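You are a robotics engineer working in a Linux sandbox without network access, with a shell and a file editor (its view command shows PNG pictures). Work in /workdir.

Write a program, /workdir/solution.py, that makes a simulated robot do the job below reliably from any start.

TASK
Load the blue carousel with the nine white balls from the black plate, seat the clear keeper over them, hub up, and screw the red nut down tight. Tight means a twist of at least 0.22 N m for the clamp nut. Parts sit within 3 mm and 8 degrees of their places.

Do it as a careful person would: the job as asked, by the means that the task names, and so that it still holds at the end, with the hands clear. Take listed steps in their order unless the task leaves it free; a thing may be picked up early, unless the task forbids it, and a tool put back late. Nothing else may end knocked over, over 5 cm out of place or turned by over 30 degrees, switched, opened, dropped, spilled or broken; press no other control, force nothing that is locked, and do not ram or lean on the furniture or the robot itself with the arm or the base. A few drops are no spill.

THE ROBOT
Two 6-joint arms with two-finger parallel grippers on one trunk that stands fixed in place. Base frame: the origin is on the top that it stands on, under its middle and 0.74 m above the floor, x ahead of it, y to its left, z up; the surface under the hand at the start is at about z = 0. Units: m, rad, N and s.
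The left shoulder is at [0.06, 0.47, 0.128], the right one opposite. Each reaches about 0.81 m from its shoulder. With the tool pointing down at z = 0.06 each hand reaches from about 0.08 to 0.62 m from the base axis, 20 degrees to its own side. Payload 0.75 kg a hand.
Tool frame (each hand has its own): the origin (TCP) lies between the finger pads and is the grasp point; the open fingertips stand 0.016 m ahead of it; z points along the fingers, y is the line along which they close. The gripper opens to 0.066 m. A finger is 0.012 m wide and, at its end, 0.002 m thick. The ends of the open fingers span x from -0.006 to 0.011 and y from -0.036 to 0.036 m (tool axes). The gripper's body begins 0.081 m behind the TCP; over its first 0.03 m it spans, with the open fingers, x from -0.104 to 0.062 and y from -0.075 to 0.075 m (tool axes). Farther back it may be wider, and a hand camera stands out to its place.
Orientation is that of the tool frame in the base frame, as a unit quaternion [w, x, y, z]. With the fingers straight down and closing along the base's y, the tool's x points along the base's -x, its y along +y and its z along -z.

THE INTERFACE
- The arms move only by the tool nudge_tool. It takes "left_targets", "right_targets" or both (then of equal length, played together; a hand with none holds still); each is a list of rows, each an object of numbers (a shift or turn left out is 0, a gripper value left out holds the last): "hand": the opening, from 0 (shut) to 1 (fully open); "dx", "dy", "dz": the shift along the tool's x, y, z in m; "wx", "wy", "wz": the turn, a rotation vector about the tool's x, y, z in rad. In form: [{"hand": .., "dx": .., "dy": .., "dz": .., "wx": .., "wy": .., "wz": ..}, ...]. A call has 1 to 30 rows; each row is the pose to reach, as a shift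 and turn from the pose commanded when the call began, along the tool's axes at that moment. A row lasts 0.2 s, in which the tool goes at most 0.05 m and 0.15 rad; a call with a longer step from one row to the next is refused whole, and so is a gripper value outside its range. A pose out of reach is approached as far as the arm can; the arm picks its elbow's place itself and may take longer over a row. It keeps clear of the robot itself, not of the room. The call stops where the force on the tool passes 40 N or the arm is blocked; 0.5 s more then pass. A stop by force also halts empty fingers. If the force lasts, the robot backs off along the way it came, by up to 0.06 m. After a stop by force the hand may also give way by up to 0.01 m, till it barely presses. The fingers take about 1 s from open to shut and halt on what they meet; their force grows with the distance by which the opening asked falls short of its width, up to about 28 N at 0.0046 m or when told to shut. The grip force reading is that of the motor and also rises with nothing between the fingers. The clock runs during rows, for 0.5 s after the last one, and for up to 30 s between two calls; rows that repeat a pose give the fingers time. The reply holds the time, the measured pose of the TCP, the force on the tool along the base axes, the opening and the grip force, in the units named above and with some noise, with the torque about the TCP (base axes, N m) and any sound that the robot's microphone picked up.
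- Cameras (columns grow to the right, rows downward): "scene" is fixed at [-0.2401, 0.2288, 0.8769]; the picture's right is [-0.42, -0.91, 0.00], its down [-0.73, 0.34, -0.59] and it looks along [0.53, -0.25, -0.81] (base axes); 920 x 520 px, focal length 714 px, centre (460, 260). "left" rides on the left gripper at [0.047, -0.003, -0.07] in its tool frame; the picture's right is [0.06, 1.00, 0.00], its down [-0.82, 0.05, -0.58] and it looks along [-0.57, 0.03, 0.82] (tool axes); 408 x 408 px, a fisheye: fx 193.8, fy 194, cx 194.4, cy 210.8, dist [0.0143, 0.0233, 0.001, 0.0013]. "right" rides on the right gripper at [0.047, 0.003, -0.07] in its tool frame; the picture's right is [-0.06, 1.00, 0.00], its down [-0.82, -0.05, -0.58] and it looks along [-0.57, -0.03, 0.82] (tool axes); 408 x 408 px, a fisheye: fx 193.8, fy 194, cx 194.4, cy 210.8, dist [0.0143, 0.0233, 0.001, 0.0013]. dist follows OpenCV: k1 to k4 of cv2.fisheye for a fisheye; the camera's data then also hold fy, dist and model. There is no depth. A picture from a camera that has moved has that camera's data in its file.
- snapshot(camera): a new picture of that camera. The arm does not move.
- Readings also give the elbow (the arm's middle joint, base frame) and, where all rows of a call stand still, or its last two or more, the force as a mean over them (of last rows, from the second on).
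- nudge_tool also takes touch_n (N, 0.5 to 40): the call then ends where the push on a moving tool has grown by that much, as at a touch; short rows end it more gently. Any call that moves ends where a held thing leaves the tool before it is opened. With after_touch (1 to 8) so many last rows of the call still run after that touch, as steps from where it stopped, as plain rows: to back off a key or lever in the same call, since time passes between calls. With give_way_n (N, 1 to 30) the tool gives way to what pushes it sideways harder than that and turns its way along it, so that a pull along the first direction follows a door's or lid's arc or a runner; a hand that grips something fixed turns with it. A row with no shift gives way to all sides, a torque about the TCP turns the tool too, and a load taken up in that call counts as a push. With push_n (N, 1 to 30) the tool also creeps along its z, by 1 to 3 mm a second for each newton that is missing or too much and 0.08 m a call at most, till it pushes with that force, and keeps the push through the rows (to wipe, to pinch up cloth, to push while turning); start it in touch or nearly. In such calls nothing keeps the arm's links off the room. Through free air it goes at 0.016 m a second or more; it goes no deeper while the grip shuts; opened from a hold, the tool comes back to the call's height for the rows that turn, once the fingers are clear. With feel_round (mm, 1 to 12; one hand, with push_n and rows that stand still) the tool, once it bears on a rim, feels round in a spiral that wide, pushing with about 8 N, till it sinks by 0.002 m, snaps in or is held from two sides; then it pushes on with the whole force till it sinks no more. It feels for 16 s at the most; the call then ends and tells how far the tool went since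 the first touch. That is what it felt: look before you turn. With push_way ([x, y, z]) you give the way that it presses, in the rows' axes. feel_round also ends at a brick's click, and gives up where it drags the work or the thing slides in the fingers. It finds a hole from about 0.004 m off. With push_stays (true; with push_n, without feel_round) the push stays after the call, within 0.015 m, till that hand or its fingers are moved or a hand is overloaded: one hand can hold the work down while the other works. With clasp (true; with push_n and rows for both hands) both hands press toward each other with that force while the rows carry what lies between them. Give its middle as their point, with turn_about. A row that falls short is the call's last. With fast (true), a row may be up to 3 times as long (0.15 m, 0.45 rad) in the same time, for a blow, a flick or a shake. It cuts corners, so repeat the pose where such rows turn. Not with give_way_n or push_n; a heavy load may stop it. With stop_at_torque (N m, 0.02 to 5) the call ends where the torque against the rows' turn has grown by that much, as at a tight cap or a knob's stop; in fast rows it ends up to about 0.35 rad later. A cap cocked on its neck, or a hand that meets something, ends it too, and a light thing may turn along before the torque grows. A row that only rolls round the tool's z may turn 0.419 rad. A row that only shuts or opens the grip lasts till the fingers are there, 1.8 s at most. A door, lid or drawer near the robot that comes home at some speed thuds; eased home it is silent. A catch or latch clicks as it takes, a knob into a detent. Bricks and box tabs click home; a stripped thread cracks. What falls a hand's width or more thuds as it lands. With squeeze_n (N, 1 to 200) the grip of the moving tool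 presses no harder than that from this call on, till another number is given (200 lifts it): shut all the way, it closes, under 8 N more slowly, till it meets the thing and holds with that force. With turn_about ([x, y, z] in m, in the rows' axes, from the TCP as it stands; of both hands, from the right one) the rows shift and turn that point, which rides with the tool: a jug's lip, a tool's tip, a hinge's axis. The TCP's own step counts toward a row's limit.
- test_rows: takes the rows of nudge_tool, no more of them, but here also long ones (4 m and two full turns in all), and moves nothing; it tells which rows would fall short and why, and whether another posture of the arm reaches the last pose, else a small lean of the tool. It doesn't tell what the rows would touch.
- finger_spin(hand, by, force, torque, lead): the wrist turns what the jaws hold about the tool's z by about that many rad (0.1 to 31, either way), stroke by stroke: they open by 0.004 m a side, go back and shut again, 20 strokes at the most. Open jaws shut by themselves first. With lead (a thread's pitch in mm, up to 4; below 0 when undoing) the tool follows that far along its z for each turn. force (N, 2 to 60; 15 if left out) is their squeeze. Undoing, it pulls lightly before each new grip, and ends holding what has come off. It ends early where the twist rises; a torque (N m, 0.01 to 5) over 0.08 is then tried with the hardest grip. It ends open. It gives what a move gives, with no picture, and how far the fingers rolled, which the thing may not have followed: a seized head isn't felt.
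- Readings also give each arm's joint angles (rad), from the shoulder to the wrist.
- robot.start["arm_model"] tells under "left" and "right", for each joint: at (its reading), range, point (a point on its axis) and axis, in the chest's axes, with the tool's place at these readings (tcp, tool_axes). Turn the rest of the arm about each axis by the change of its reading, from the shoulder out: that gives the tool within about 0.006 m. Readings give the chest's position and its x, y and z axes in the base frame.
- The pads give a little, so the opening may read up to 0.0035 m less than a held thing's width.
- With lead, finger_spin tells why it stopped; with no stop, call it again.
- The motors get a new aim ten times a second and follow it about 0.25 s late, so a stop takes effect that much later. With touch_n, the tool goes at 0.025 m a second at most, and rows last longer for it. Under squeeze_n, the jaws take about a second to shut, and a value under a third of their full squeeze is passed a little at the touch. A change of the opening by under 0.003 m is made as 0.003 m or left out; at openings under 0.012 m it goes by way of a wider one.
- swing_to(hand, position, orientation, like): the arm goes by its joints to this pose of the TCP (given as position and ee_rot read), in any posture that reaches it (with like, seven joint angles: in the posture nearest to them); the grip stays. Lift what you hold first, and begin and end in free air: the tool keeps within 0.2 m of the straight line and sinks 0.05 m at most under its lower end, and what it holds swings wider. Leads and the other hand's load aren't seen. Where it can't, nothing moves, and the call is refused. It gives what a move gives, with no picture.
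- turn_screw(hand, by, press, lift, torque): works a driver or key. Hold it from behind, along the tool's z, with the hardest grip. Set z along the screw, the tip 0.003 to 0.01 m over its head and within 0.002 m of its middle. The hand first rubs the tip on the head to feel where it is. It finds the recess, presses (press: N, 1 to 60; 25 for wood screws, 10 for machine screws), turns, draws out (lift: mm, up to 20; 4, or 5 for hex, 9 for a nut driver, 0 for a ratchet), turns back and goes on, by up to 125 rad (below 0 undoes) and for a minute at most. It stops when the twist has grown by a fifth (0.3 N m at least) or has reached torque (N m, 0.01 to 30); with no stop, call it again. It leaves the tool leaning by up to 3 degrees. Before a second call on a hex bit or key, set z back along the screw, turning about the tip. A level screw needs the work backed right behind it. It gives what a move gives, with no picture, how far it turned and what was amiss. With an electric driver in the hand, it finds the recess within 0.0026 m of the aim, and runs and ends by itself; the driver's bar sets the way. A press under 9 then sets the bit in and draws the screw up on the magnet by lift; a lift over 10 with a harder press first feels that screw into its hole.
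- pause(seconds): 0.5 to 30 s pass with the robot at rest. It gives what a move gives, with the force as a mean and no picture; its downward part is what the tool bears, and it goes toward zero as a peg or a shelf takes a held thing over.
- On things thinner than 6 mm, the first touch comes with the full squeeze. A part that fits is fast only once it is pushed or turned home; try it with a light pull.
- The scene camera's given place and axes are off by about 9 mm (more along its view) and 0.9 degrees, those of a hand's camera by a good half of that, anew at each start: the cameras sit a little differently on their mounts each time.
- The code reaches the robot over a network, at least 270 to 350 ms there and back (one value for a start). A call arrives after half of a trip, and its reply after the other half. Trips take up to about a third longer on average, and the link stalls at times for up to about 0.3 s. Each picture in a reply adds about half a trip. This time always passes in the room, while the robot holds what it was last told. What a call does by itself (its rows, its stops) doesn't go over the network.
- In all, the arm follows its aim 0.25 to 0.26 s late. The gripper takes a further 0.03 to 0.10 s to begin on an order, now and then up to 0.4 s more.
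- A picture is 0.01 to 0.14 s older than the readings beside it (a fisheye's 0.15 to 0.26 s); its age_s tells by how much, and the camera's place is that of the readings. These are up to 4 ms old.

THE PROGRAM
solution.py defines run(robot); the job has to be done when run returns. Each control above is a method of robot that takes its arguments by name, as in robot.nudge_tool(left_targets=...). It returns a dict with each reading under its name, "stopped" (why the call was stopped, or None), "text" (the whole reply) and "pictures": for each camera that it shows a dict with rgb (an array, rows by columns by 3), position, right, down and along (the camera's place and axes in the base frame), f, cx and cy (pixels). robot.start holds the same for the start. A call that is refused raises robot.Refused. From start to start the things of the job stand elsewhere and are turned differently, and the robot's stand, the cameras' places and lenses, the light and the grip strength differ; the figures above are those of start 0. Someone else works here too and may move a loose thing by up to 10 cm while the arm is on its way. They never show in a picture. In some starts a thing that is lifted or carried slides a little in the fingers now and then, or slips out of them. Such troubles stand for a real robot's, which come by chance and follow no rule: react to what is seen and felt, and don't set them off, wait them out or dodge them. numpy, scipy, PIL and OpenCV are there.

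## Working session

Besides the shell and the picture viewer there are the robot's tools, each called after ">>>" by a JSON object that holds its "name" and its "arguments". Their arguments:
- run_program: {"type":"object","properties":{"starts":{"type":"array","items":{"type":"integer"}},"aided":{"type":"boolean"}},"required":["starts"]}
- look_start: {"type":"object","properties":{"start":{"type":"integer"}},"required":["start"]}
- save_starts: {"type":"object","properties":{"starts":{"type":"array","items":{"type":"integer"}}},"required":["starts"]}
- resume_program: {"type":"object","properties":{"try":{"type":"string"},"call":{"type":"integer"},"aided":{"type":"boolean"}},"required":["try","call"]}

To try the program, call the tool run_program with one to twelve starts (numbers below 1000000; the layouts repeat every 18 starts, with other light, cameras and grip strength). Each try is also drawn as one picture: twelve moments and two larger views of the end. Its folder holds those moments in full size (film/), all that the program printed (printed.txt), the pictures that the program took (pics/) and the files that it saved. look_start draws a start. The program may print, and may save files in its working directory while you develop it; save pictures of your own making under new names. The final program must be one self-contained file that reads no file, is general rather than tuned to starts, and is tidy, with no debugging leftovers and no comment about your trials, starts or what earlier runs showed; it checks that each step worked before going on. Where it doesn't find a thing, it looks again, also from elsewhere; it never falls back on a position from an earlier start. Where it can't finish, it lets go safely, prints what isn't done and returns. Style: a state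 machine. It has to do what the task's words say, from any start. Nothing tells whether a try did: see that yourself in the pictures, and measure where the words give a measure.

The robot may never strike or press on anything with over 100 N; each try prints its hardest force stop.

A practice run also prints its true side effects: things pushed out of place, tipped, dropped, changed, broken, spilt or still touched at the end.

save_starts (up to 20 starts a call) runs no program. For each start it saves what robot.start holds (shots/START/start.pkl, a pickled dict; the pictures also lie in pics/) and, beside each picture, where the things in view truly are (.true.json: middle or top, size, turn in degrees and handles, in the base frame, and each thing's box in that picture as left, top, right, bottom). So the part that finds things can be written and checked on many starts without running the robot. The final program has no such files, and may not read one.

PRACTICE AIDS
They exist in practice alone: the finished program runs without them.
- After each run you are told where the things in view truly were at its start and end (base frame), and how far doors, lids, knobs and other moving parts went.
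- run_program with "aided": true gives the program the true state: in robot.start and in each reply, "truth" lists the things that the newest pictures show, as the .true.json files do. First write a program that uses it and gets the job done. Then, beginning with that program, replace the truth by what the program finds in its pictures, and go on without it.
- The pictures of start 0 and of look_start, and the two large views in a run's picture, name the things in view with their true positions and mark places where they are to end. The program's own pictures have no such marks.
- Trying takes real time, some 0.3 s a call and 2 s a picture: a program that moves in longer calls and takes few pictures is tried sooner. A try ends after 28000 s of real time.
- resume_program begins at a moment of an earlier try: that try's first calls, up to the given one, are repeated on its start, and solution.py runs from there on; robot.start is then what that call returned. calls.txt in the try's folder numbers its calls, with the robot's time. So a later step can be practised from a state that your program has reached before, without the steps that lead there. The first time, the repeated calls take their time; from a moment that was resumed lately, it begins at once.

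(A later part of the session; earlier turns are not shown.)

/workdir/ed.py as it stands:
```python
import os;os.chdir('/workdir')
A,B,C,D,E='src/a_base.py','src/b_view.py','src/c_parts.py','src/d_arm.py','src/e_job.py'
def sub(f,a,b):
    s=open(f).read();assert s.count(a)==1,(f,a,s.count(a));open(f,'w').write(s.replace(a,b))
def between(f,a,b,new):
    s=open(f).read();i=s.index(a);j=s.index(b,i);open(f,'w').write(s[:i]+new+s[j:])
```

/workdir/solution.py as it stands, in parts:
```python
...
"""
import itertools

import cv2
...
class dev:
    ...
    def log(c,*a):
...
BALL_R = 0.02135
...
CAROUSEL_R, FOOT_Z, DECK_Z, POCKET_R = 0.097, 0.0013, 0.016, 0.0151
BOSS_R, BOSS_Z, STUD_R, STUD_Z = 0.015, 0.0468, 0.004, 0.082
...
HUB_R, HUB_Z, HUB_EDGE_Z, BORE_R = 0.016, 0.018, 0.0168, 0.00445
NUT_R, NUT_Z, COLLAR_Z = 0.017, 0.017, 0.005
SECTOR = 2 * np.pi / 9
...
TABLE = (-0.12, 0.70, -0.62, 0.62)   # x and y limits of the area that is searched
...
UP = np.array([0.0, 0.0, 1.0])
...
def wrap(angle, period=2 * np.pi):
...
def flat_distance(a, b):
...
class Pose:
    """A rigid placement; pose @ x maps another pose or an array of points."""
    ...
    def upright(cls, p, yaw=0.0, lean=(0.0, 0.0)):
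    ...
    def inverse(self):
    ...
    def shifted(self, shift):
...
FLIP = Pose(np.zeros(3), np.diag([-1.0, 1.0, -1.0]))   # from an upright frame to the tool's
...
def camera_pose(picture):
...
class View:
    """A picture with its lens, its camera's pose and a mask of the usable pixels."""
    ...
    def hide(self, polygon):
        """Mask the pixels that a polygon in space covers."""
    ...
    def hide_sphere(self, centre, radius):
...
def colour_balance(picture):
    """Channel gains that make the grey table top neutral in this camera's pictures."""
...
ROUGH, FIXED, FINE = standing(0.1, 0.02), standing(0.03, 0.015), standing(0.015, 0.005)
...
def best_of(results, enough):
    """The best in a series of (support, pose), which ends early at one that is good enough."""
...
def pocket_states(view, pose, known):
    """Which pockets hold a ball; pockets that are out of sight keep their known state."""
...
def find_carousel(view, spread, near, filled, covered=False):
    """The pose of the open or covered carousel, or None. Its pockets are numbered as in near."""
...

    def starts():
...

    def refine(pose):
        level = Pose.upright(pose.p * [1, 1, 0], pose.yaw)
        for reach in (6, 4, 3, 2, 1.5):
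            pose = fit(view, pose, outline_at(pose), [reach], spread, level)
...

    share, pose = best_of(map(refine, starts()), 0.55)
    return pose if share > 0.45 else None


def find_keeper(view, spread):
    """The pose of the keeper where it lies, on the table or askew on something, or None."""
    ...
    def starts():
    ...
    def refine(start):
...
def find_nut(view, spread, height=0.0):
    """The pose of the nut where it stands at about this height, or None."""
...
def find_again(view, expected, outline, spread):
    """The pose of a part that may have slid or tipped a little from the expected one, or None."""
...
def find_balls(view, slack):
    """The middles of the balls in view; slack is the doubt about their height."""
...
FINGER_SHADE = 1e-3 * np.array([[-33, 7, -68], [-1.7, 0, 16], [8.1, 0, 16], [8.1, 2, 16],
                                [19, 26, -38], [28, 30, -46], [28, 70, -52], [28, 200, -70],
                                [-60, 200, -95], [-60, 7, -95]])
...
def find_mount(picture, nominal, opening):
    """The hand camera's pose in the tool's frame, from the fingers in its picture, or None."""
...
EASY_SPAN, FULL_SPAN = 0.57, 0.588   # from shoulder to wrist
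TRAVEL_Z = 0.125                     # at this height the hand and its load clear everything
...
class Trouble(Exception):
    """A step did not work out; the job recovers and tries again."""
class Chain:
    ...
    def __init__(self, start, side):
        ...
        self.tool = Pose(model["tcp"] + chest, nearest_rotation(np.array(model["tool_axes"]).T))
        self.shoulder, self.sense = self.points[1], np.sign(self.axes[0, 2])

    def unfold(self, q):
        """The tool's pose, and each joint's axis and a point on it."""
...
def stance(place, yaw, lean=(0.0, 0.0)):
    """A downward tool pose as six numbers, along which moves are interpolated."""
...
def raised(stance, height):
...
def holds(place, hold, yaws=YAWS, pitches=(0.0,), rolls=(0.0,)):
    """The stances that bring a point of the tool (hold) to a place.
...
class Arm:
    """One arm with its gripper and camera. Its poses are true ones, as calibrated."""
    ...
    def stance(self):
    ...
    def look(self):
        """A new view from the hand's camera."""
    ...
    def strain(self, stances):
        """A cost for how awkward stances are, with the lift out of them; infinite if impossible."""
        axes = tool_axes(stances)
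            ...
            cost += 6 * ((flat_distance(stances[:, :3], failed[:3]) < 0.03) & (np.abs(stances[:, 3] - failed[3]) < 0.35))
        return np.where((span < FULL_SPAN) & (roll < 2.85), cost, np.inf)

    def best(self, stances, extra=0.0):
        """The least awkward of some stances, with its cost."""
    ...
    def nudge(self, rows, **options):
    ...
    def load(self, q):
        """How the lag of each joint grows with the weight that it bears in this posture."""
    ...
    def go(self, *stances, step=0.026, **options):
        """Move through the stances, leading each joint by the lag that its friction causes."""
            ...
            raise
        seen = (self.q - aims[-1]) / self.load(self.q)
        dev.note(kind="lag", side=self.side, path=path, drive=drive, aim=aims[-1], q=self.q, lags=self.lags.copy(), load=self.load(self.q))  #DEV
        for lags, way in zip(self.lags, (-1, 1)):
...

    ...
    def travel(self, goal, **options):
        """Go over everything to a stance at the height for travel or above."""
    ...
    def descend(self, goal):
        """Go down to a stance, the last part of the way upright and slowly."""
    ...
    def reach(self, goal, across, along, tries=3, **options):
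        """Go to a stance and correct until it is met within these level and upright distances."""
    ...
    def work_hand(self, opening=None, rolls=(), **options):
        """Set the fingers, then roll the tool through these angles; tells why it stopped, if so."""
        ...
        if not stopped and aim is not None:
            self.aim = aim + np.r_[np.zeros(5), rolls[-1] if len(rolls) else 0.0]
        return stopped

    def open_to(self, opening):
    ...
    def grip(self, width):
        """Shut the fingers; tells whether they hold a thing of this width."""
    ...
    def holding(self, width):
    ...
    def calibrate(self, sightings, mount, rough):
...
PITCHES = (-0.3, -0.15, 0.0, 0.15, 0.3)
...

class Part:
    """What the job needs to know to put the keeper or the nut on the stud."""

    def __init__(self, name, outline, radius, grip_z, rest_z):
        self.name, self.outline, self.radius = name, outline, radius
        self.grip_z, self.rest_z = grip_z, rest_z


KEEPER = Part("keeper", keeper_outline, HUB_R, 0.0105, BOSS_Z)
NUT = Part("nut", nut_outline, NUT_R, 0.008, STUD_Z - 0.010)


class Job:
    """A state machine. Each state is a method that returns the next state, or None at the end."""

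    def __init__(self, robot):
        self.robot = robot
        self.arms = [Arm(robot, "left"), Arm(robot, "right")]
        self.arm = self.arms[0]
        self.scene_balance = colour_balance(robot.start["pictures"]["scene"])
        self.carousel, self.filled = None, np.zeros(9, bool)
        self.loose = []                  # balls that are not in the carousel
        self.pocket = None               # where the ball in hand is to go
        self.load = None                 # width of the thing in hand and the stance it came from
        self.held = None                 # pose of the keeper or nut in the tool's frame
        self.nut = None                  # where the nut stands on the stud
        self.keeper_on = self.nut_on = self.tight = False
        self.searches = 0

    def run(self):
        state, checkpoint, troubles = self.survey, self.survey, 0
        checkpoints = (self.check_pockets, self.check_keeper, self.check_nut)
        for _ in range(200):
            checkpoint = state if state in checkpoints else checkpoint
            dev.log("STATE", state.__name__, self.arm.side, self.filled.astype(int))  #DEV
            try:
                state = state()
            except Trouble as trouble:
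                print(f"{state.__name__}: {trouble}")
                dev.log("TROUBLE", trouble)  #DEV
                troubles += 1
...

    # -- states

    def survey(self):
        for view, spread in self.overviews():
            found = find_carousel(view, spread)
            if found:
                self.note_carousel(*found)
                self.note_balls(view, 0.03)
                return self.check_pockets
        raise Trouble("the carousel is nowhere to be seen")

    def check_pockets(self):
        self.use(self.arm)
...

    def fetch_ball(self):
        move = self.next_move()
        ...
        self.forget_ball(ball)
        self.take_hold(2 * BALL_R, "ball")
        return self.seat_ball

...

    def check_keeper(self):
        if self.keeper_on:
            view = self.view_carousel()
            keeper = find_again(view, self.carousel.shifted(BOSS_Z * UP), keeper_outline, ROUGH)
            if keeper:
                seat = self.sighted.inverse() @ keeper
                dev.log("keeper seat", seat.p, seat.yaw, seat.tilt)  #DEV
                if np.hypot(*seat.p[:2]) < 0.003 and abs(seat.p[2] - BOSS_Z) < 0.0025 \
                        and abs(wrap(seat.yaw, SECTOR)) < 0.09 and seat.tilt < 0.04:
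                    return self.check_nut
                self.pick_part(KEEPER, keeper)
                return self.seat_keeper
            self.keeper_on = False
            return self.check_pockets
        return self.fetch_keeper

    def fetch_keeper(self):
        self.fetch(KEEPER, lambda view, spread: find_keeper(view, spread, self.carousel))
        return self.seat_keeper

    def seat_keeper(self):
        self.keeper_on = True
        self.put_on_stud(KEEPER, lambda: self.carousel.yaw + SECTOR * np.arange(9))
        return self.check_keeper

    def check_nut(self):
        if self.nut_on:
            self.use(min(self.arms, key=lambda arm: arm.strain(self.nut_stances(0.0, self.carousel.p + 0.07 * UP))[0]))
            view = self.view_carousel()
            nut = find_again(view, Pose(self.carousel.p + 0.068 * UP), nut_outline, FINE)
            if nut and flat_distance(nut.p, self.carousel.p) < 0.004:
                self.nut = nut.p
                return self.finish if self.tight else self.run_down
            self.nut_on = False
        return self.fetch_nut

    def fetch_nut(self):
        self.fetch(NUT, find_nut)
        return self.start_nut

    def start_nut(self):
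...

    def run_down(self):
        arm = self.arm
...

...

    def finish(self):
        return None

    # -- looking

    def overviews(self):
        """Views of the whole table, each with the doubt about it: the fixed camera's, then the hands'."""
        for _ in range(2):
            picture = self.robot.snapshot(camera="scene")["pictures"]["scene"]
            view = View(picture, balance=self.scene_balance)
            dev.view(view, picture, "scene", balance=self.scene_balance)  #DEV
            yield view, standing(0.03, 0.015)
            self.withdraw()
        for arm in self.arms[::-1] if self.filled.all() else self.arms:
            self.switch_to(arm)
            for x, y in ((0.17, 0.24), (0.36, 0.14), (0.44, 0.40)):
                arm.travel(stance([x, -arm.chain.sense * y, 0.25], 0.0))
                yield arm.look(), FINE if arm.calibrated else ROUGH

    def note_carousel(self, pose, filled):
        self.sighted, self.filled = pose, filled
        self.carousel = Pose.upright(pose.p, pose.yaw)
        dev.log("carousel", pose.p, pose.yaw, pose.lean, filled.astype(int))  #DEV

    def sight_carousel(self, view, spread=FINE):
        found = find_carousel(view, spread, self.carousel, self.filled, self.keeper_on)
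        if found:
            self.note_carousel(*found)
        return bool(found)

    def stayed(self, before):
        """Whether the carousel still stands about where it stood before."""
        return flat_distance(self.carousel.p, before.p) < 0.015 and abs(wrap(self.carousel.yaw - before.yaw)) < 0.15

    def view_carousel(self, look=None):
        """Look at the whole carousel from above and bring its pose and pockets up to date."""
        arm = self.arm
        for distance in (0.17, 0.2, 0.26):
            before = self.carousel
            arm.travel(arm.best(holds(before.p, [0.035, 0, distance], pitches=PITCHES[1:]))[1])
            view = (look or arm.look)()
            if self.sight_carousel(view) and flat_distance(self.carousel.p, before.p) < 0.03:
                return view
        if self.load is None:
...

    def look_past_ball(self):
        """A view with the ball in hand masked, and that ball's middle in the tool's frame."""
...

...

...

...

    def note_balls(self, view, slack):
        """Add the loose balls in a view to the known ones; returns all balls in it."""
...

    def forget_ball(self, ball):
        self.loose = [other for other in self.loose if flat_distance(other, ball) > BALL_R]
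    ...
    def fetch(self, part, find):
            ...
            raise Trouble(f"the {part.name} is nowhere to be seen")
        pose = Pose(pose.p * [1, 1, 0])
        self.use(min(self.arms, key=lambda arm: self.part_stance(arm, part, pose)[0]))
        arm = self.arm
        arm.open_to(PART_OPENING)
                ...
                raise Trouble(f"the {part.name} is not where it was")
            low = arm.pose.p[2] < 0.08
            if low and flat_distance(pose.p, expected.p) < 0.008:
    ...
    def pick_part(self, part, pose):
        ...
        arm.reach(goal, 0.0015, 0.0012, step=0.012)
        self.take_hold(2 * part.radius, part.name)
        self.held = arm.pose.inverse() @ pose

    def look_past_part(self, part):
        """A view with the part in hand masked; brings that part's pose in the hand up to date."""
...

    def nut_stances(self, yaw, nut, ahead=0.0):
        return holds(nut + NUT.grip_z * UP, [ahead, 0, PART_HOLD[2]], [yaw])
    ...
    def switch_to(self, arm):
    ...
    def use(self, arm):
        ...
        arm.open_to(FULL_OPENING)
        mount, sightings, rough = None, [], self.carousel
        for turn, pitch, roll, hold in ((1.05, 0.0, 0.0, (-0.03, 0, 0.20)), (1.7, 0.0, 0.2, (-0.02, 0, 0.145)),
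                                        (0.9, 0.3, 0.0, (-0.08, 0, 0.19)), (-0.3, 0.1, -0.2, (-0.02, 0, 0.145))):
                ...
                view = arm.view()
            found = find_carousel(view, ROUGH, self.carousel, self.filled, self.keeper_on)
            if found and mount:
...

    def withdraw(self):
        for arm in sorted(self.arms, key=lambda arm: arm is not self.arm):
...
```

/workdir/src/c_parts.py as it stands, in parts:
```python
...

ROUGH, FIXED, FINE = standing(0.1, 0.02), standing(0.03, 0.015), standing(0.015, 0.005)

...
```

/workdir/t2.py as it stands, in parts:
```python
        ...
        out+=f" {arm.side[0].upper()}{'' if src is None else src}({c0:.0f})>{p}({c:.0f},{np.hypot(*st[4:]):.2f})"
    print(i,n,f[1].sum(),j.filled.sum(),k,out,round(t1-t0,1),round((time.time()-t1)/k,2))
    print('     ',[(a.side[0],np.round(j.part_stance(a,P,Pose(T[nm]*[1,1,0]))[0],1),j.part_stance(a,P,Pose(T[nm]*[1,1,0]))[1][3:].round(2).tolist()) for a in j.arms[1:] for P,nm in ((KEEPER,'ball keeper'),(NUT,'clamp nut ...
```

```bash
cd /workdir && cat > /tmp/e4.py <<'EOF'
from ed import *
sub(D,'''        self.shoulder, self.sense = self.points[1], np.sign(self.axes[0, 2])
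''','''        self.shoulder, self.sense = self.points[1], np.sign(self.axes[0, 2])
        self.roll = np.r_[np.zeros(5), np.sign(self.axes[5] @ self.tool.R[:, 2])]
''')
sub(D,'''            self.aim = aim + np.r_[np.zeros(5), rolls[-1] if len(rolls) else 0.0]
''','''            self.aim = aim + self.chain.roll * (rolls[-1] if len(rolls) else 0.0)
''')
sub(D,'with the lift out of them; infinite if impossible."""','with the lift out of them; huge if impossible."""')
sub(D,'return np.where((span < FULL_SPAN) & (roll < 2.85), cost, np.inf)','return cost + 1000 * (span > FULL_SPAN) + 1e6 * (roll > 2.75)')
sub(D,'''        seen = (self.q - aims[-1]) / self.load(self.q)
''','''        miss = self.stance - stances[-1]
        if np.linalg.norm(miss[:3]) > 0.03 or np.linalg.norm(miss[3:]) > 0.15:
            self.aim = None
            raise Trouble(f"the {self.side} arm did not arrive")
        seen = (self.q - aims[-1]) / self.load(self.q)
''')
sub(C,'''    def refine(pose):
        level = Pose.upright(pose.p * [1, 1, 0], pose.yaw)
        for reach''','''    def refine(pose):
        level = Pose.upright(pose.p * [1, 1, 0], pose.yaw)
        for reach''')
sub(C,'''    share, pose = best_of(map(refine, starts()), 0.55)
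    return pose if share > 0.45 else None
''','''    share, pose = best_of(map(refine, starts()), 0.55)
    unmoved = near and pose and flat_distance(pose.p, near.p) < 0.004
    return pose if share > (0.36 if unmoved else 0.45) else None
''')

between(E,'class Part:','    # -- states','''class Part:
    """A thing to carry. For the keeper and the nut: how high up they are held, and sit on the stud."""

    def __init__(self, name, outline, radius, grip_z=0.0, rest_z=0.0):
        self.name, self.outline, self.radius = name, outline, radius
        self.grip_z, self.rest_z = grip_z, rest_z


BALL = Part("ball", ball_outline, BALL_R)
KEEPER = Part("keeper", keeper_outline, HUB_R, 0.0105, BOSS_Z)
NUT = Part("nut", nut_outline, NUT_R, 0.008, STUD_Z - 0.010)


class Job:
    """A state machine. Each state is a method that returns the next state, or None at the end."""

    def __init__(self, robot):
        self.robot = robot
        self.arms = [Arm(robot, "left"), Arm(robot, "right")]
        self.arm = self.arms[0]
        self.scene_balance = colour_balance(robot.start["pictures"]["scene"])
        self.sighted = None              # the carousel's pose as last seen
        self.carousel = None             # the same, set level
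        self.filled = np.zeros(9, bool)  # pockets that hold a ball
        self.loose = []                  # balls that are not in a pocket
        self.pocket = None               # where the ball in hand is to go
        self.load = None                 # the part in hand
        self.source = None               # the stance in which it was taken
        self.held = None                 # its pose in the tool's frame
        self.nut = None                  # where the nut stands on the stud
        self.keeper_on = self.nut_on = self.tight = False
        self.searches = 0

    def run(self):
        """Step through the states; after a trouble, go back to the last check and look again."""
        state = checkpoint = self.survey
        troubles = collections.Counter()
        for _ in range(300):
            if state in (self.check_pockets, self.check_keeper, self.check_nut):
                checkpoint = state
            dev.log("STATE", state.__name__, self.arm.side, self.filled.astype(int))  #DEV
            try:
                state = state()
            except Trouble as trouble:
                print(f"{state.__name__}: {trouble}")
                dev.log("TROUBLE", trouble)  #DEV
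                self.let_go()
                progress = (self.filled.sum(), self.keeper_on, self.nut_on)
                troubles[progress] += 1
                state = checkpoint if troubles[progress] < 7 else None
            if state is None:
                break
        self.let_go()
        self.withdraw()
        self.report()

''')
sub(A,'import itertools\n','import collections\nimport itertools\n')
between(E,'    def survey(self):','    def fetch_ball','''    def survey(self):
        self.note_balls(self.search_carousel(), 0.03)
        return self.check_pockets

    def check_pockets(self):
        self.use(self.arm)
        self.note_balls(self.view_carousel(), 0.012)
        return self.check_keeper if self.filled.all() else self.fetch_ball

''')
sub(E,'self.take_hold(2 * BALL_R, "ball")','self.take_hold(BALL)')
between(E,'    def check_keeper(self):','    def run_down','''    def check_keeper(self):
        if not self.keeper_on:
            return self.fetch_keeper
        self.view_carousel()
        if not self.keeper_on:
            return self.check_pockets
        if self.sighted.p[2] < 0.004 and self.sighted.tilt < 0.04:
            return self.check_nut
        self.pick_part(KEEPER, self.sighted.shifted(BOSS_Z * UP))
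        return self.seat_keeper

    def fetch_keeper(self):
        self.fetch(KEEPER, find_keeper)
        return self.seat_keeper

    def seat_keeper(self):
        self.keeper_on = False
        self.put_on_stud(lambda: self.carousel.yaw + SECTOR * np.arange(9))
        self.keeper_on = True
        return self.check_keeper

    def check_nut(self):
        if not self.nut_on:
            return self.fetch_nut
        over_stud = self.nut_stances(0.0, self.carousel.p + NUT.rest_z * UP)
        self.use(min(self.arms, key=lambda arm: arm.strain(over_stud)[0] + 5 * (arm is not self.arm)))
        nut = find_again(self.view_carousel(), Pose(self.carousel.p + 0.07 * UP), nut_outline, FINE)
        if nut is None or flat_distance(nut.p, self.carousel.p) > 0.004:
            self.nut_on = self.tight = False
            return self.check_keeper
        self.nut = nut.p
        return None if self.tight else self.run_down

    def fetch_nut(self):
        self.fetch(NUT, find_nut)
        return self.start_nut

    def start_nut(self):
        self.put_on_stud(lambda: np.arange(24) * np.pi / 12)
        self.nut_on = True
        return self.check_nut

''')
between(E,'    def finish(self):','    def look_past_ball','''    # -- looking

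    def overviews(self):
        """Views of the whole table, each with the doubt about it: the fixed camera's, then the hands'."""
        for _ in range(2):
            picture = self.robot.snapshot(camera="scene")["pictures"]["scene"]
            view = View(picture, balance=self.scene_balance)
            dev.view(view, picture, "scene", balance=self.scene_balance)  #DEV
            yield view, FIXED
            self.withdraw()
        for arm in sorted(self.arms, key=lambda arm: arm is not self.arm) if self.load is None else ():
            self.switch_to(arm)
            for x, y in ((0.17, 0.24), (0.36, 0.14), (0.44, 0.40)):
                arm.travel(stance([x, -arm.chain.sense * y, 0.25], 0.0))
                yield arm.look(), FINE if arm.calibrated else ROUGH

    def note_carousel(self, pose):
        self.sighted = pose
        self.carousel = Pose.upright(np.r_[pose.p[:2], np.clip(pose.p[2], -0.002, 0.002)], pose.yaw)
        dev.log("carousel", pose.p, pose.yaw, pose.lean, self.filled.astype(int))  #DEV

    def sight_carousel(self, view, spread=FINE):
        """Bring the carousel's pose and state up to date from a view; tells whether it shows there."""
        for covered in (True, False) if self.keeper_on else (False,):
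            pose = find_carousel(view, spread, self.carousel, self.filled, covered)
            if pose:
                self.keeper_on = covered
                if not (covered or spread is FIXED or self.load is KEEPER):
                    self.filled = pocket_states(view, pose, self.filled)
                self.note_carousel(pose)
                return True
        return False

    def search_carousel(self):
        """Look for the carousel all over the table; returns the view that shows it."""
        arm = self.arm
        for view, spread in self.overviews():
            if self.sight_carousel(view, spread):
                if self.arm is not arm:
                    self.switch_to(arm)
                return view
        raise Trouble("the carousel is nowhere to be seen")

    def stayed(self, before):
        """Whether the carousel still stands about where it stood before."""
        return flat_distance(self.carousel.p, before.p) < 0.015 and abs(wrap(self.carousel.yaw - before.yaw)) < 0.15

    def view_carousel(self, look=None):
        """Look at the carousel from above and bring its pose and pockets up to date."""
        arm = self.arm
        nearest = [0.0, 0, TRAVEL_Z] if self.keeper_on else [0.035, 0, 0.17]
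        for hold in (nearest, [0.035, 0, 0.18], [0.02, 0, 0.2], [0.035, 0, 0.24]):
            before = self.carousel
            stances = holds(before.p, hold, pitches=PITCHES[1:])
            arm.travel(arm.best(stances, 2 * (stances[:, 3] - arm.stance[3]) ** 2)[1])
            view = (look or arm.look)()
            if not self.sight_carousel(view):
                self.search_carousel()
            elif flat_distance(self.carousel.p, before.p) < 0.03:
                return view
        raise Trouble("the carousel cannot be made out")

''')
between(E,'    def note_balls','    def forget_ball','''    def note_balls(self, view, slack, expected=None):
        """Add the loose balls in a view to the known ones; returns all balls in it.

        If there is no ball at the expected place, the known ones are out of date.
        """
        seen = [ball for ball in find_balls(view, slack) if abs(ball[1]) < TABLE[3] - 0.03]
        if expected is not None and all(flat_distance(ball, expected) > 0.012 for ball in seen):
            self.loose = []
        self.loose = [ball for ball in self.loose if all(flat_distance(ball, new) > 0.035 for new in seen)]
        self.loose += [np.r_[ball[:2], np.clip(ball[2], BALL_R, DECK_Z + BALL_R)] for ball in seen
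                       if self.pocket_of(ball, BALL_R) is None]
        dev.log("loose", len(self.loose), np.round(self.loose, 3).tolist())  #DEV
        return seen

    def ball_near(self, view, expected):
        """The ball in this view that is nearest to the expected place; a missing one is forgotten."""
        seated = self.pocket_of(expected) is not None
        if flat_distance(expected, self.carousel.p) < CAROUSEL_R + 0.04:
            self.sight_carousel(view)
        seen = [ball for ball in self.note_balls(view, 0.012, expected)
                if flat_distance(ball, expected) < (0.02 if seated else 0.05)
                and seated == (self.pocket_of(ball) is not None)]
        if not seen:
            self.forget_ball(expected)
        return min(seen, key=lambda ball: flat_distance(ball, expected), default=None)

''')
sub(E,'''        pose = Pose(pose.p * [1, 1, 0])
        self.use(min(self.arms, key=lambda arm: self.part_stance(arm, part, pose)[0]))
''','''        pose = Pose(pose.p * [1, 1, pose.p[2] > 0.025])
        self.use(min(self.arms, key=lambda arm: self.part_stance(arm, part, pose)[0]))
''')
sub(E,'low = arm.pose.p[2] < 0.08','low = arm.pose.p[2] < pose.p[2] + 0.08')
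sub(E,'self.take_hold(2 * part.radius, part.name)','self.take_hold(part)')
between(E,'    def look_past_part','    def nut_stances','''    def look_past_part(self):
        """A view with the part in hand masked; brings that part's pose in the hand up to date."""
        arm, part = self.arm, self.load
        view = arm.look()
        spread = [0.1 if part is KEEPER else 0.02] * 3 + [0.01] * 3
        pose = find_again(view, arm.pose @ self.held, part.outline, spread)
        if pose is None or not arm.holding(2 * part.radius):
            raise Trouble(f"the {part.name} is no longer well held")
        self.held = arm.pose.inverse() @ pose
        dev.log("held", 1000 * self.held.p, (FLIP @ self.held).lean, "at", 1000 * (pose.p - self.carousel.p), pose.lean)  #DEV
        view.hide_sphere(pose @ (0.01 * UP), 1.25 * part.radius)
        return view

    def on_axis(self, height, yaws):
        """The best stance that holds the part in hand upright on the stud's axis at this height."""
        arm = self.arm
        tools = [Pose.upright(self.carousel.p + BOSS_Z * UP, yaw) @ self.held.inverse() @ FLIP for yaw in yaws]
        stances = np.array([stance(tool.p, tool.yaw, tool.lean) for tool in tools])
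        near = flat_distance(arm.pose.p, self.carousel.p) < 0.03
        goal = arm.best(stances, 30 * near * (stances[:, 3] - arm.stance[3]) ** 2)[1]
        return raised(goal, goal[2] + height - BOSS_Z)

    def put_on_stud(self, yaws):
        """Bring the part in hand over the stud, lower it as far as it slides, and let go."""
        arm, part = self.arm, self.load

        def height():
            return (arm.pose @ self.held).p[2] - self.carousel.p[2]

        for _ in range(6):
            before = self.carousel
            arm.travel(self.on_axis(STUD_Z + 0.018, yaws()))
            if not self.sight_carousel(self.look_past_part()):
                self.search_carousel()
                continue
            if not self.stayed(before):
                continue
            arm.reach(self.on_axis(STUD_Z + 0.006, yaws()), 0.0008, 0.002, step=0.01)
            arm.go(self.on_axis(STUD_Z - 0.008, yaws()), step=0.005)
            view = self.look_past_part()
            if self.sight_carousel(view) and flat_distance((arm.pose @ self.held).p, self.carousel.p) > 0.004:
                continue
            if height() > STUD_Z - 0.003:
                arm.nudge([{}] * 3, push_n=5, feel_round=3)
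                self.look_past_part()
            if height() < STUD_Z - 0.003:
                if height() > part.rest_z + 0.004:
                    arm.go(self.on_axis(part.rest_z - 0.001, yaws()), step=0.006)
                return self.release(PART_OPENING)
        raise Trouble(f"the {part.name} does not go onto the stud")

''')
between(E,'''            found = find_carousel(view, ROUGH, self.carousel''','    def withdraw','''            if mount and self.sight_carousel(view, ROUGH):
                sightings.append((arm.q, view.pose.inverse() @ self.sighted))
                pose, misfit = arm.calibrate(sightings, mount, Pose.upright(rough * [1, 1, 0], self.sighted.yaw))
                if misfit > 0.004:
                    raise Trouble("the carousel moved while it was being measured")
                self.note_carousel(pose)
        if len(sightings) < 3:
            self.search_carousel()
            raise Trouble(f"the {arm.side} hand cannot make out the carousel")
        arm.calibrated = True

    def take_hold(self, part):
        if not self.arm.grip(2 * part.radius):
            raise Trouble(f"the fingers missed the {part.name}")
        self.load, self.source = part, self.arm.stance

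    def release(self, opening):
        if not self.arm.holding(2 * self.load.radius):
            raise Trouble(f"the {self.load.name} has slipped out")
        self.arm.open_to(opening)
        self.load = None

    def let_go(self):
        """Put back what the hand still holds, and open it."""
        arm, part, self.load = self.arm, self.load, None
        try:
            if part and arm.holding(2 * part.radius):
                arm.travel(self.source)
                arm.descend(self.source)
        except Trouble as trouble:
            print(f"let_go: {trouble}")
        if arm.gripping:
            arm.work_hand(POCKET_OPENING)
            arm.gripping = False

''')
sub(E,'mount, sightings, rough = None, [], self.carousel\n','mount, sightings, rough = None, [], self.carousel.p\n')
EOF
python3 /tmp/e4.py && python3 build.py && python3 -m pyflakes solution.py 2>/dev/null | head; cat > t1.py <<'EOF'
from tools import *; from lib import *; import time,sys
for i in range(18):
    s=pickle.load(open(f'shots/{i}/start.pkl','rb'));T={t['name']:np.array(t['centre']) for t in json.load(open(f'shots/{i}/pics/000_scene.true.json'))['things']}
    o=''
    for cam in ('scene','left','right'):
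        p=s['pictures'][cam];t0=time.time();b=colour_balance(p);v=View(p,None,b);sp=FIXED if cam=='scene' else ROUGH
        if cam!='scene':
            q=s[cam+'_ee_rot'];tool=Pose(s[cam+'_position'],Rotation.from_quat(q,scalar_first=True).as_matrix());nom=tool.inverse()@camera_pose(p)
            mt=find_mount(p,nom,s[cam+'_gripper_width'])
            if mt: v.pose=tool@mt
            for sd in (1,-1): v.hide((v.pose@(mt or nom).inverse())@((FINGER_SHADE+[0,0.033,0])*[1,sd,1]))
        c=find_carousel(v,sp,None,np.zeros(9,bool));k=find_keeper(v,sp);n=find_nut(v,sp)
        f=lambda x,name:'    -    ' if x is None else f'{flat_distance(x.p,T[name])*1000:5.0f}/{x.p[2]*1000:3.0f}'
        o+=f" | {f(c,'scan carousel')}{f(k,'ball keeper')}{f(n,'clamp nut')} {time.time()-t0:.1f}s"
    print(f'{i:2d}',o)
EOF
python3 t1.py
```

```text
 0  |    18/-21   15/ -8   22/-27 1.0s |    21/ 12    -       31/ -2 4.7s |    27/ -9   23/-13   19/ -8 0.4s
 1  |    15/-22  250/ 27   11/-23 4.0s |    16/-12    -        7/-30 1.5s |     -        2/ -1   13/  2 1.0s
 2  |    29/ -2   17/ 10   43/-12 0.7s |     8/ -2    -       32/-22 2.3s |    11/  4   14/ -3    9/-12 0.5s
 3  |    17/  9   23/ 12   10/-10 1.0s |     -        -        -     1.9s |    14/  5   15/  3   17/ -4 0.8s
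 4  |     9/  4    8/ 13   25/-10 0.5s |    22/  7    -       27/ -8 1.0s |     -        8/ 10    -     0.9s
 5  |     3/  5    2/ 13   13/ -6 0.7s |     7/ -5    3/  5   20/-11 0.6s |    16/ -3   15/ 10   17/ -5 1.2s
 6  |    13/  5   15/ 12    9/ -7 0.6s |     -        -        -     0.6s |     -        -       45/-14 4.1s
 7  |    10/-16    9/-11   11/ -8 0.4s |     -        -       39/  1 0.5s |     -        -       18/ -5 2.7s
 8  |    15/ -6    9/ -1   37/-20 0.7s |    32/-24    -       22/-37 1.8s |     8/  1   22/  7   18/-12 0.8s
 9  |    10/  7   16/ 16    9/ -5 0.5s |    22/-19    -       26/-36 1.7s |     -        -        -     2.6s
10  |     5/-18   10/ -2    6/-19 0.5s |     -        -        -     0.8s |    12/  1   21/ -3    8/ -4 1.0s
11  |    10/ -5   12/  3   16/-13 0.4s |    15/  3    -       36/-11 0.9s |     -       17/ 16   56/ -0 1.0s
12  |    16/ -5   13/  4   26/-18 0.5s |     -        -       38/  1 0.8s |     -        9/ -2   11/ -1 0.7s
13  |    22/ -5   19/  4   28/-12 0.5s |    44/  1    -        -     0.5s |     7/ -3    3/ 10   15/ -5 0.4s
14  |     8/ -5    9/  2   18/-14 0.5s |    39/ -3    -       42/-22 2.5s |    10/ -7    6/ -6   11/ -6 0.7s
15  |     8/  0   14/ 11   16/ -7 0.4s |    23/ 14    -       48/ -1 3.5s |     -        -       27/-27 3.3s
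16  |    18/ -0   13/  5   21/ -7 0.5s |    42/ -3    -       45/-20 1.8s |     -        -        -     4.9s
17  |    14/  8   10/ 16   30/ -4 4.5s |    25/ 12    -       40/ -2 3.1s |     9/  2   12/  5    3/ -1 0.7s
```

```bash
cd /workdir && python3 - <<'EOF'
from ed import *
sub(C,'standing(0.1, 0.02), standing(0.03, 0.015)','standing(0.1, 0.03), standing(0.03, 0.02)')
EOF
python3 build.py && python3 t2.py 2>&1 | tail -5
```

```text
Traceback (most recent call last):
  File "/workdir/t2.py", line 5, in <module>
    j=Job(R);v=View(s['pictures']['scene'],None,j.scene_balance);f=find_carousel(v,standing(0.03,0.015));j.note_carousel(Pose.upright(T['scan carousel']*[1,1,0],f[0].yaw),f[1])
                                                                   ~~~~~~~~~~~~~^^^^^^^^^^^^^^^^^^^^^^^^
TypeError: find_carousel() missing 2 required positional arguments: 'near' and 'filled'
```

```bash
cd /workdir && sed -i 's/f=find_carousel(v,standing(0.03,0.015));j.note_carousel(Pose.upright(T\[.scan carousel.\]\*\[1,1,0\],f\[0\].yaw),f\[1\])/f=find_carousel(v,FIXED,None,j.filled);j.note_carousel(Pose.upright(T["scan carousel"]*[1,1,0],f.yaw))/; s/f\[1\].sum(),//' t2.py && python3 t2.py 2>&1 | cut -c1-260
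```

```text
0 9 9 9  L(0)>7(4,0.32) L(0)>8(6,0.32) L(0)>6(4,0.18) L(0)>0(3,0.32) L(0)>5(1,0.18) L(0)>1(1,0.15) L(0)>3(0,0.00) L(0)>2(0,0.10) L(0)>4(0,0.10) 0.8 0.37
      [('r', np.float64(0.4), [0.7, 0.0, 0.0]), ('r', np.float64(0.3), [0.8, 0.0, 0.0])] [array([3.2]), array([0.6])]
1 7 9 9  L(0)>8(4,0.32) L(0)>7(8,0.32) L(0)>0(4,0.32) L(0)>6(3,0.18) L(0)>1(1,0.15) L(0)>5(1,0.10) L(0)>2(0,0.00) L(0)>3(0,0.00) L(1)>4(1,0.10) 0.7 0.33
      [('r', np.float64(1.6), [0.8, 0.0, 0.0]), ('r', np.float64(3.5), [0.7, 0.0, 0.0])] [array([3.2]), array([1.8])]
2 9 9 10  L(0)>8(9,0.46) L(0)>0(7,0.46) L(0)>6(6,0.32) L(0)>1(3,0.18) L(0)>5(3,0.18) L(0)>2(1,0.15) L(0)>4(1,0.15) L(0)>3(1,0.10) R4(0)>7(0,0.10) L(3)>4(1,0.18) 0.9 0.35
      [('r', np.float64(0.2), [0.6, 0.0, 0.0]), ('r', np.float64(0.1), [0.8, 0.0, 0.0])] [array([1303.8]), array([0.3])]
3 9 9 9  L(0)>8(5,0.32) L(0)>7(9,0.46) L(0)>0(5,0.32) L(0)>6(3,0.18) L(0)>1(1,0.18) L(0)>5(1,0.10) L(0)>2(0,0.00) L(0)>3(0,0.00) L(0)>4(1,0.10) 0.5 0.29
      [('r', np.float64(0.1), [0.5, 0.0, 0.0]), ('r', np.float64(0.6), [0.8, 0.0, 0.0])] [array([4.1]), array([0.4])]
4 9 9 9  L(0)>7(4,0.32) L(0)>8(5,0.18) L(0)>0(3,0.18) L(0)>6(3,0.18) L(0)>5(1,0.10) L(0)>1(1,0.10) L(0)>4(0,0.00) L(1)>3(0,0.10) L(1)>2(0,0.10) 0.9 0.26
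      [('r', np.float64(0.7), [0.9, 0.0, 0.0]), ('r', np.float64(6.8), [0.9, 0.12, -0.09])] [array([2.4]), array([0.9])]
5 9 9 9  L(0)>7(6,0.32) L(0)>6(5,0.32) L(0)>0(3,0.32) L(0)>5(1,0.18) L(0)>1(1,0.15) L(0)>4(0,0.00) L(0)>3(1,0.10) L(0)>2(0,0.10) R(4)>8(0,0.10) 0.6 0.3
      [('r', np.float64(0.0), [0.6, 0.0, 0.0]), ('r', np.float64(0.0), [0.8, 0.0, 0.0])] [array([9.6]), array([0.3])]
6 9 9 9  L(0)>8(5,0.32) L(0)>7(10,0.32) L(0)>0(5,0.32) L(0)>6(3,0.18) L(0)>1(1,0.18) L(0)>5(1,0.15) L(0)>2(0,0.00) L(0)>3(0,0.00) L(1)>4(0,0.10) 1.0 0.31
      [('r', np.float64(1.9), [1.1, 0.0, 0.0]), ('r', np.float64(6.7), [0.8, 0.11, -0.1])] [array([4.]), array([2.])]
7 9 9 9  L(0)>7(3,0.30) L(0)>8(3,0.18) L(0)>6(2,0.18) L(0)>5(2,0.18) L(0)>4(2,0.10) L(0)>0(2,0.18) L(0)>3(0,0.10) L(0)>2(0,0.10) L(1)>1(0,0.10) 0.5 0.29
      [('r', np.float64(0.5), [1.3, 0.0, 0.0]), ('r', np.float64(0.3), [0.9, 0.0, 0.0])] [array([1.5]), array([0.5])]
8 9 9 9  L(0)>7(5,0.32) L(0)>8(7,0.32) L(0)>6(4,0.32) L(0)>0(4,0.32) L(0)>5(1,0.10) L(0)>1(1,0.15) L(0)>4(0,0.00) L(0)>3(1,0.10) L(0)>2(0,0.10) 0.8 0.26
      [('r', np.float64(0.0), [0.5, 0.0, 0.0]), ('r', np.float64(0.2), [0.8, 0.0, 0.0])] [array([3.9]), array([0.3])]
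9 9 9 9  L(0)>7(3,0.30) L(0)>8(3,0.18) L(0)>6(2,0.18) L(0)>5(2,0.18) L(0)>4(2,0.10) L(0)>0(2,0.10) L(0)>3(0,0.10) L(0)>2(0,0.10) L(0)>1(0,0.10) 0.5 0.27
      [('r', np.float64(0.4), [1.1, 0.0, 0.0]), ('r', np.float64(3.5), [1.0, 0.0, 0.0])] [array([1.4]), array([0.5])]
10 9 9 10  L(0)>7(7,0.46) L(0)>6(6,0.32) L(0)>0(4,0.32) L(0)>5(2,0.18) L(0)>1(2,0.18) L(0)>4(0,0.00) L(0)>3(1,0.10) L(0)>2(0,0.10) R4(0)>8(0,0.10) L(0)>4(1,0.10) 0.8 0.36
      [('r', np.float64(0.1), [1.0, 0.0, 0.0]), ('r', np.float64(0.0), [0.8, 0.0, 0.0])] [array([83.8]), array([0.3])]
11 9 9 9  L(0)>8(5,0.32) L(0)>7(8,0.32) L(0)>0(5,0.32) L(0)>6(3,0.18) L(0)>1(1,0.18) L(0)>5(1,0.15) L(0)>2(0,0.00) L(0)>3(0,0.00) L(1)>4(0,0.10) 0.6 0.27
      [('r', np.float64(6.1), [0.7, 0.1, -0.11]), ('r', np.float64(7.7), [0.8, 0.11, -0.1])] [array([4.]), array([18.4])]
12 9 9 9  L(0)>7(3,0.18) L(0)>8(3,0.18) L(0)>6(2,0.18) L(0)>5(2,0.18) L(0)>0(1,0.10) L(0)>4(1,0.10) L(0)>3(0,0.10) L(0)>2(0,0.10) L(0)>1(0,0.10) 0.8 0.29
      [('r', np.float64(0.5), [0.9, 0.0, 0.0]), ('r', np.float64(0.5), [0.8, 0.0, 0.0])] [array([1.2]), array([0.7])]
13 9 9 10  L(0)>7(7,0.46) L(0)>6(6,0.32) L(0)>0(4,0.32) L(0)>5(2,0.18) L(0)>1(1,0.18) L(0)>4(1,0.15) L(0)>2(0,0.00) L(0)>3(1,0.10) R0(0)>8(0,0.00) L(0)>0(5,0.32) 0.7 0.25
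      [('r', np.float64(0.2), [0.8, 0.0, 0.0]), ('r', np.float64(0.0), [0.7, 0.0, 0.0])] [array([81.4]), array([0.3])]
14 9 9 9  L(0)>5(3,0.15) L(0)>4(3,0.18) L(0)>7(2,0.18) L(0)>6(3,0.00) L(0)>8(2,0.18) L(0)>0(1,0.18) L(0)>3(1,0.10) L(0)>2(0,0.10) L(0)>1(0,0.10) 0.7 0.28
      [('r', np.float64(0.9), [1.5, 0.0, 0.0]), ('r', np.float64(0.6), [0.9, 0.0, 0.0])] [array([0.6]), array([1.])]
15 9 9 9  L(0)>8(3,0.32) L(0)>7(4,0.18) L(0)>0(3,0.10) L(0)>6(1,0.18) L(0)>1(1,0.10) L(0)>5(0,0.00) L(0)>3(0,0.00) L(0)>4(1,0.10) L(1)>2(0,0.10) 0.7 0.34
      [('r', np.float64(1.4), [1.0, 0.0, 0.0]), ('r', np.float64(6.0), [0.8, 0.11, -0.1])] [array([1.6]), array([1.6])]
16 9 9 9  L(0)>8(1,0.15) L(0)>7(1,0.10) L(0)>0(1,0.00) L(0)>6(0,0.00) L(0)>1(0,0.00) L(0)>5(0,0.00) L(0)>4(0,0.00) L(0)>3(0,0.00) L(0)>2(0,0.10) 0.5 0.25
      [('r', np.float64(8.3), [0.6, 0.08, -0.12]), ('r', np.float64(7.9), [1.1, 0.13, -0.07])] [array([0.3]), array([1202.7])]
17 9 9 9  L(0)>7(6,0.32) L(0)>6(5,0.32) L(0)>0(4,0.32) L(0)>5(1,0.18) L(0)>1(1,0.15) L(0)>4(0,0.00) L(0)>2(0,0.00) L(0)>3(1,0.10) R(4)>8(0,0.10) 0.7 0.25
      [('r', np.float64(0.0), [0.9, 0.0, 0.0]), ('r', np.float64(0.2), [0.9, 0.0, 0.0])] [array([26.3]), array([0.3])]
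```

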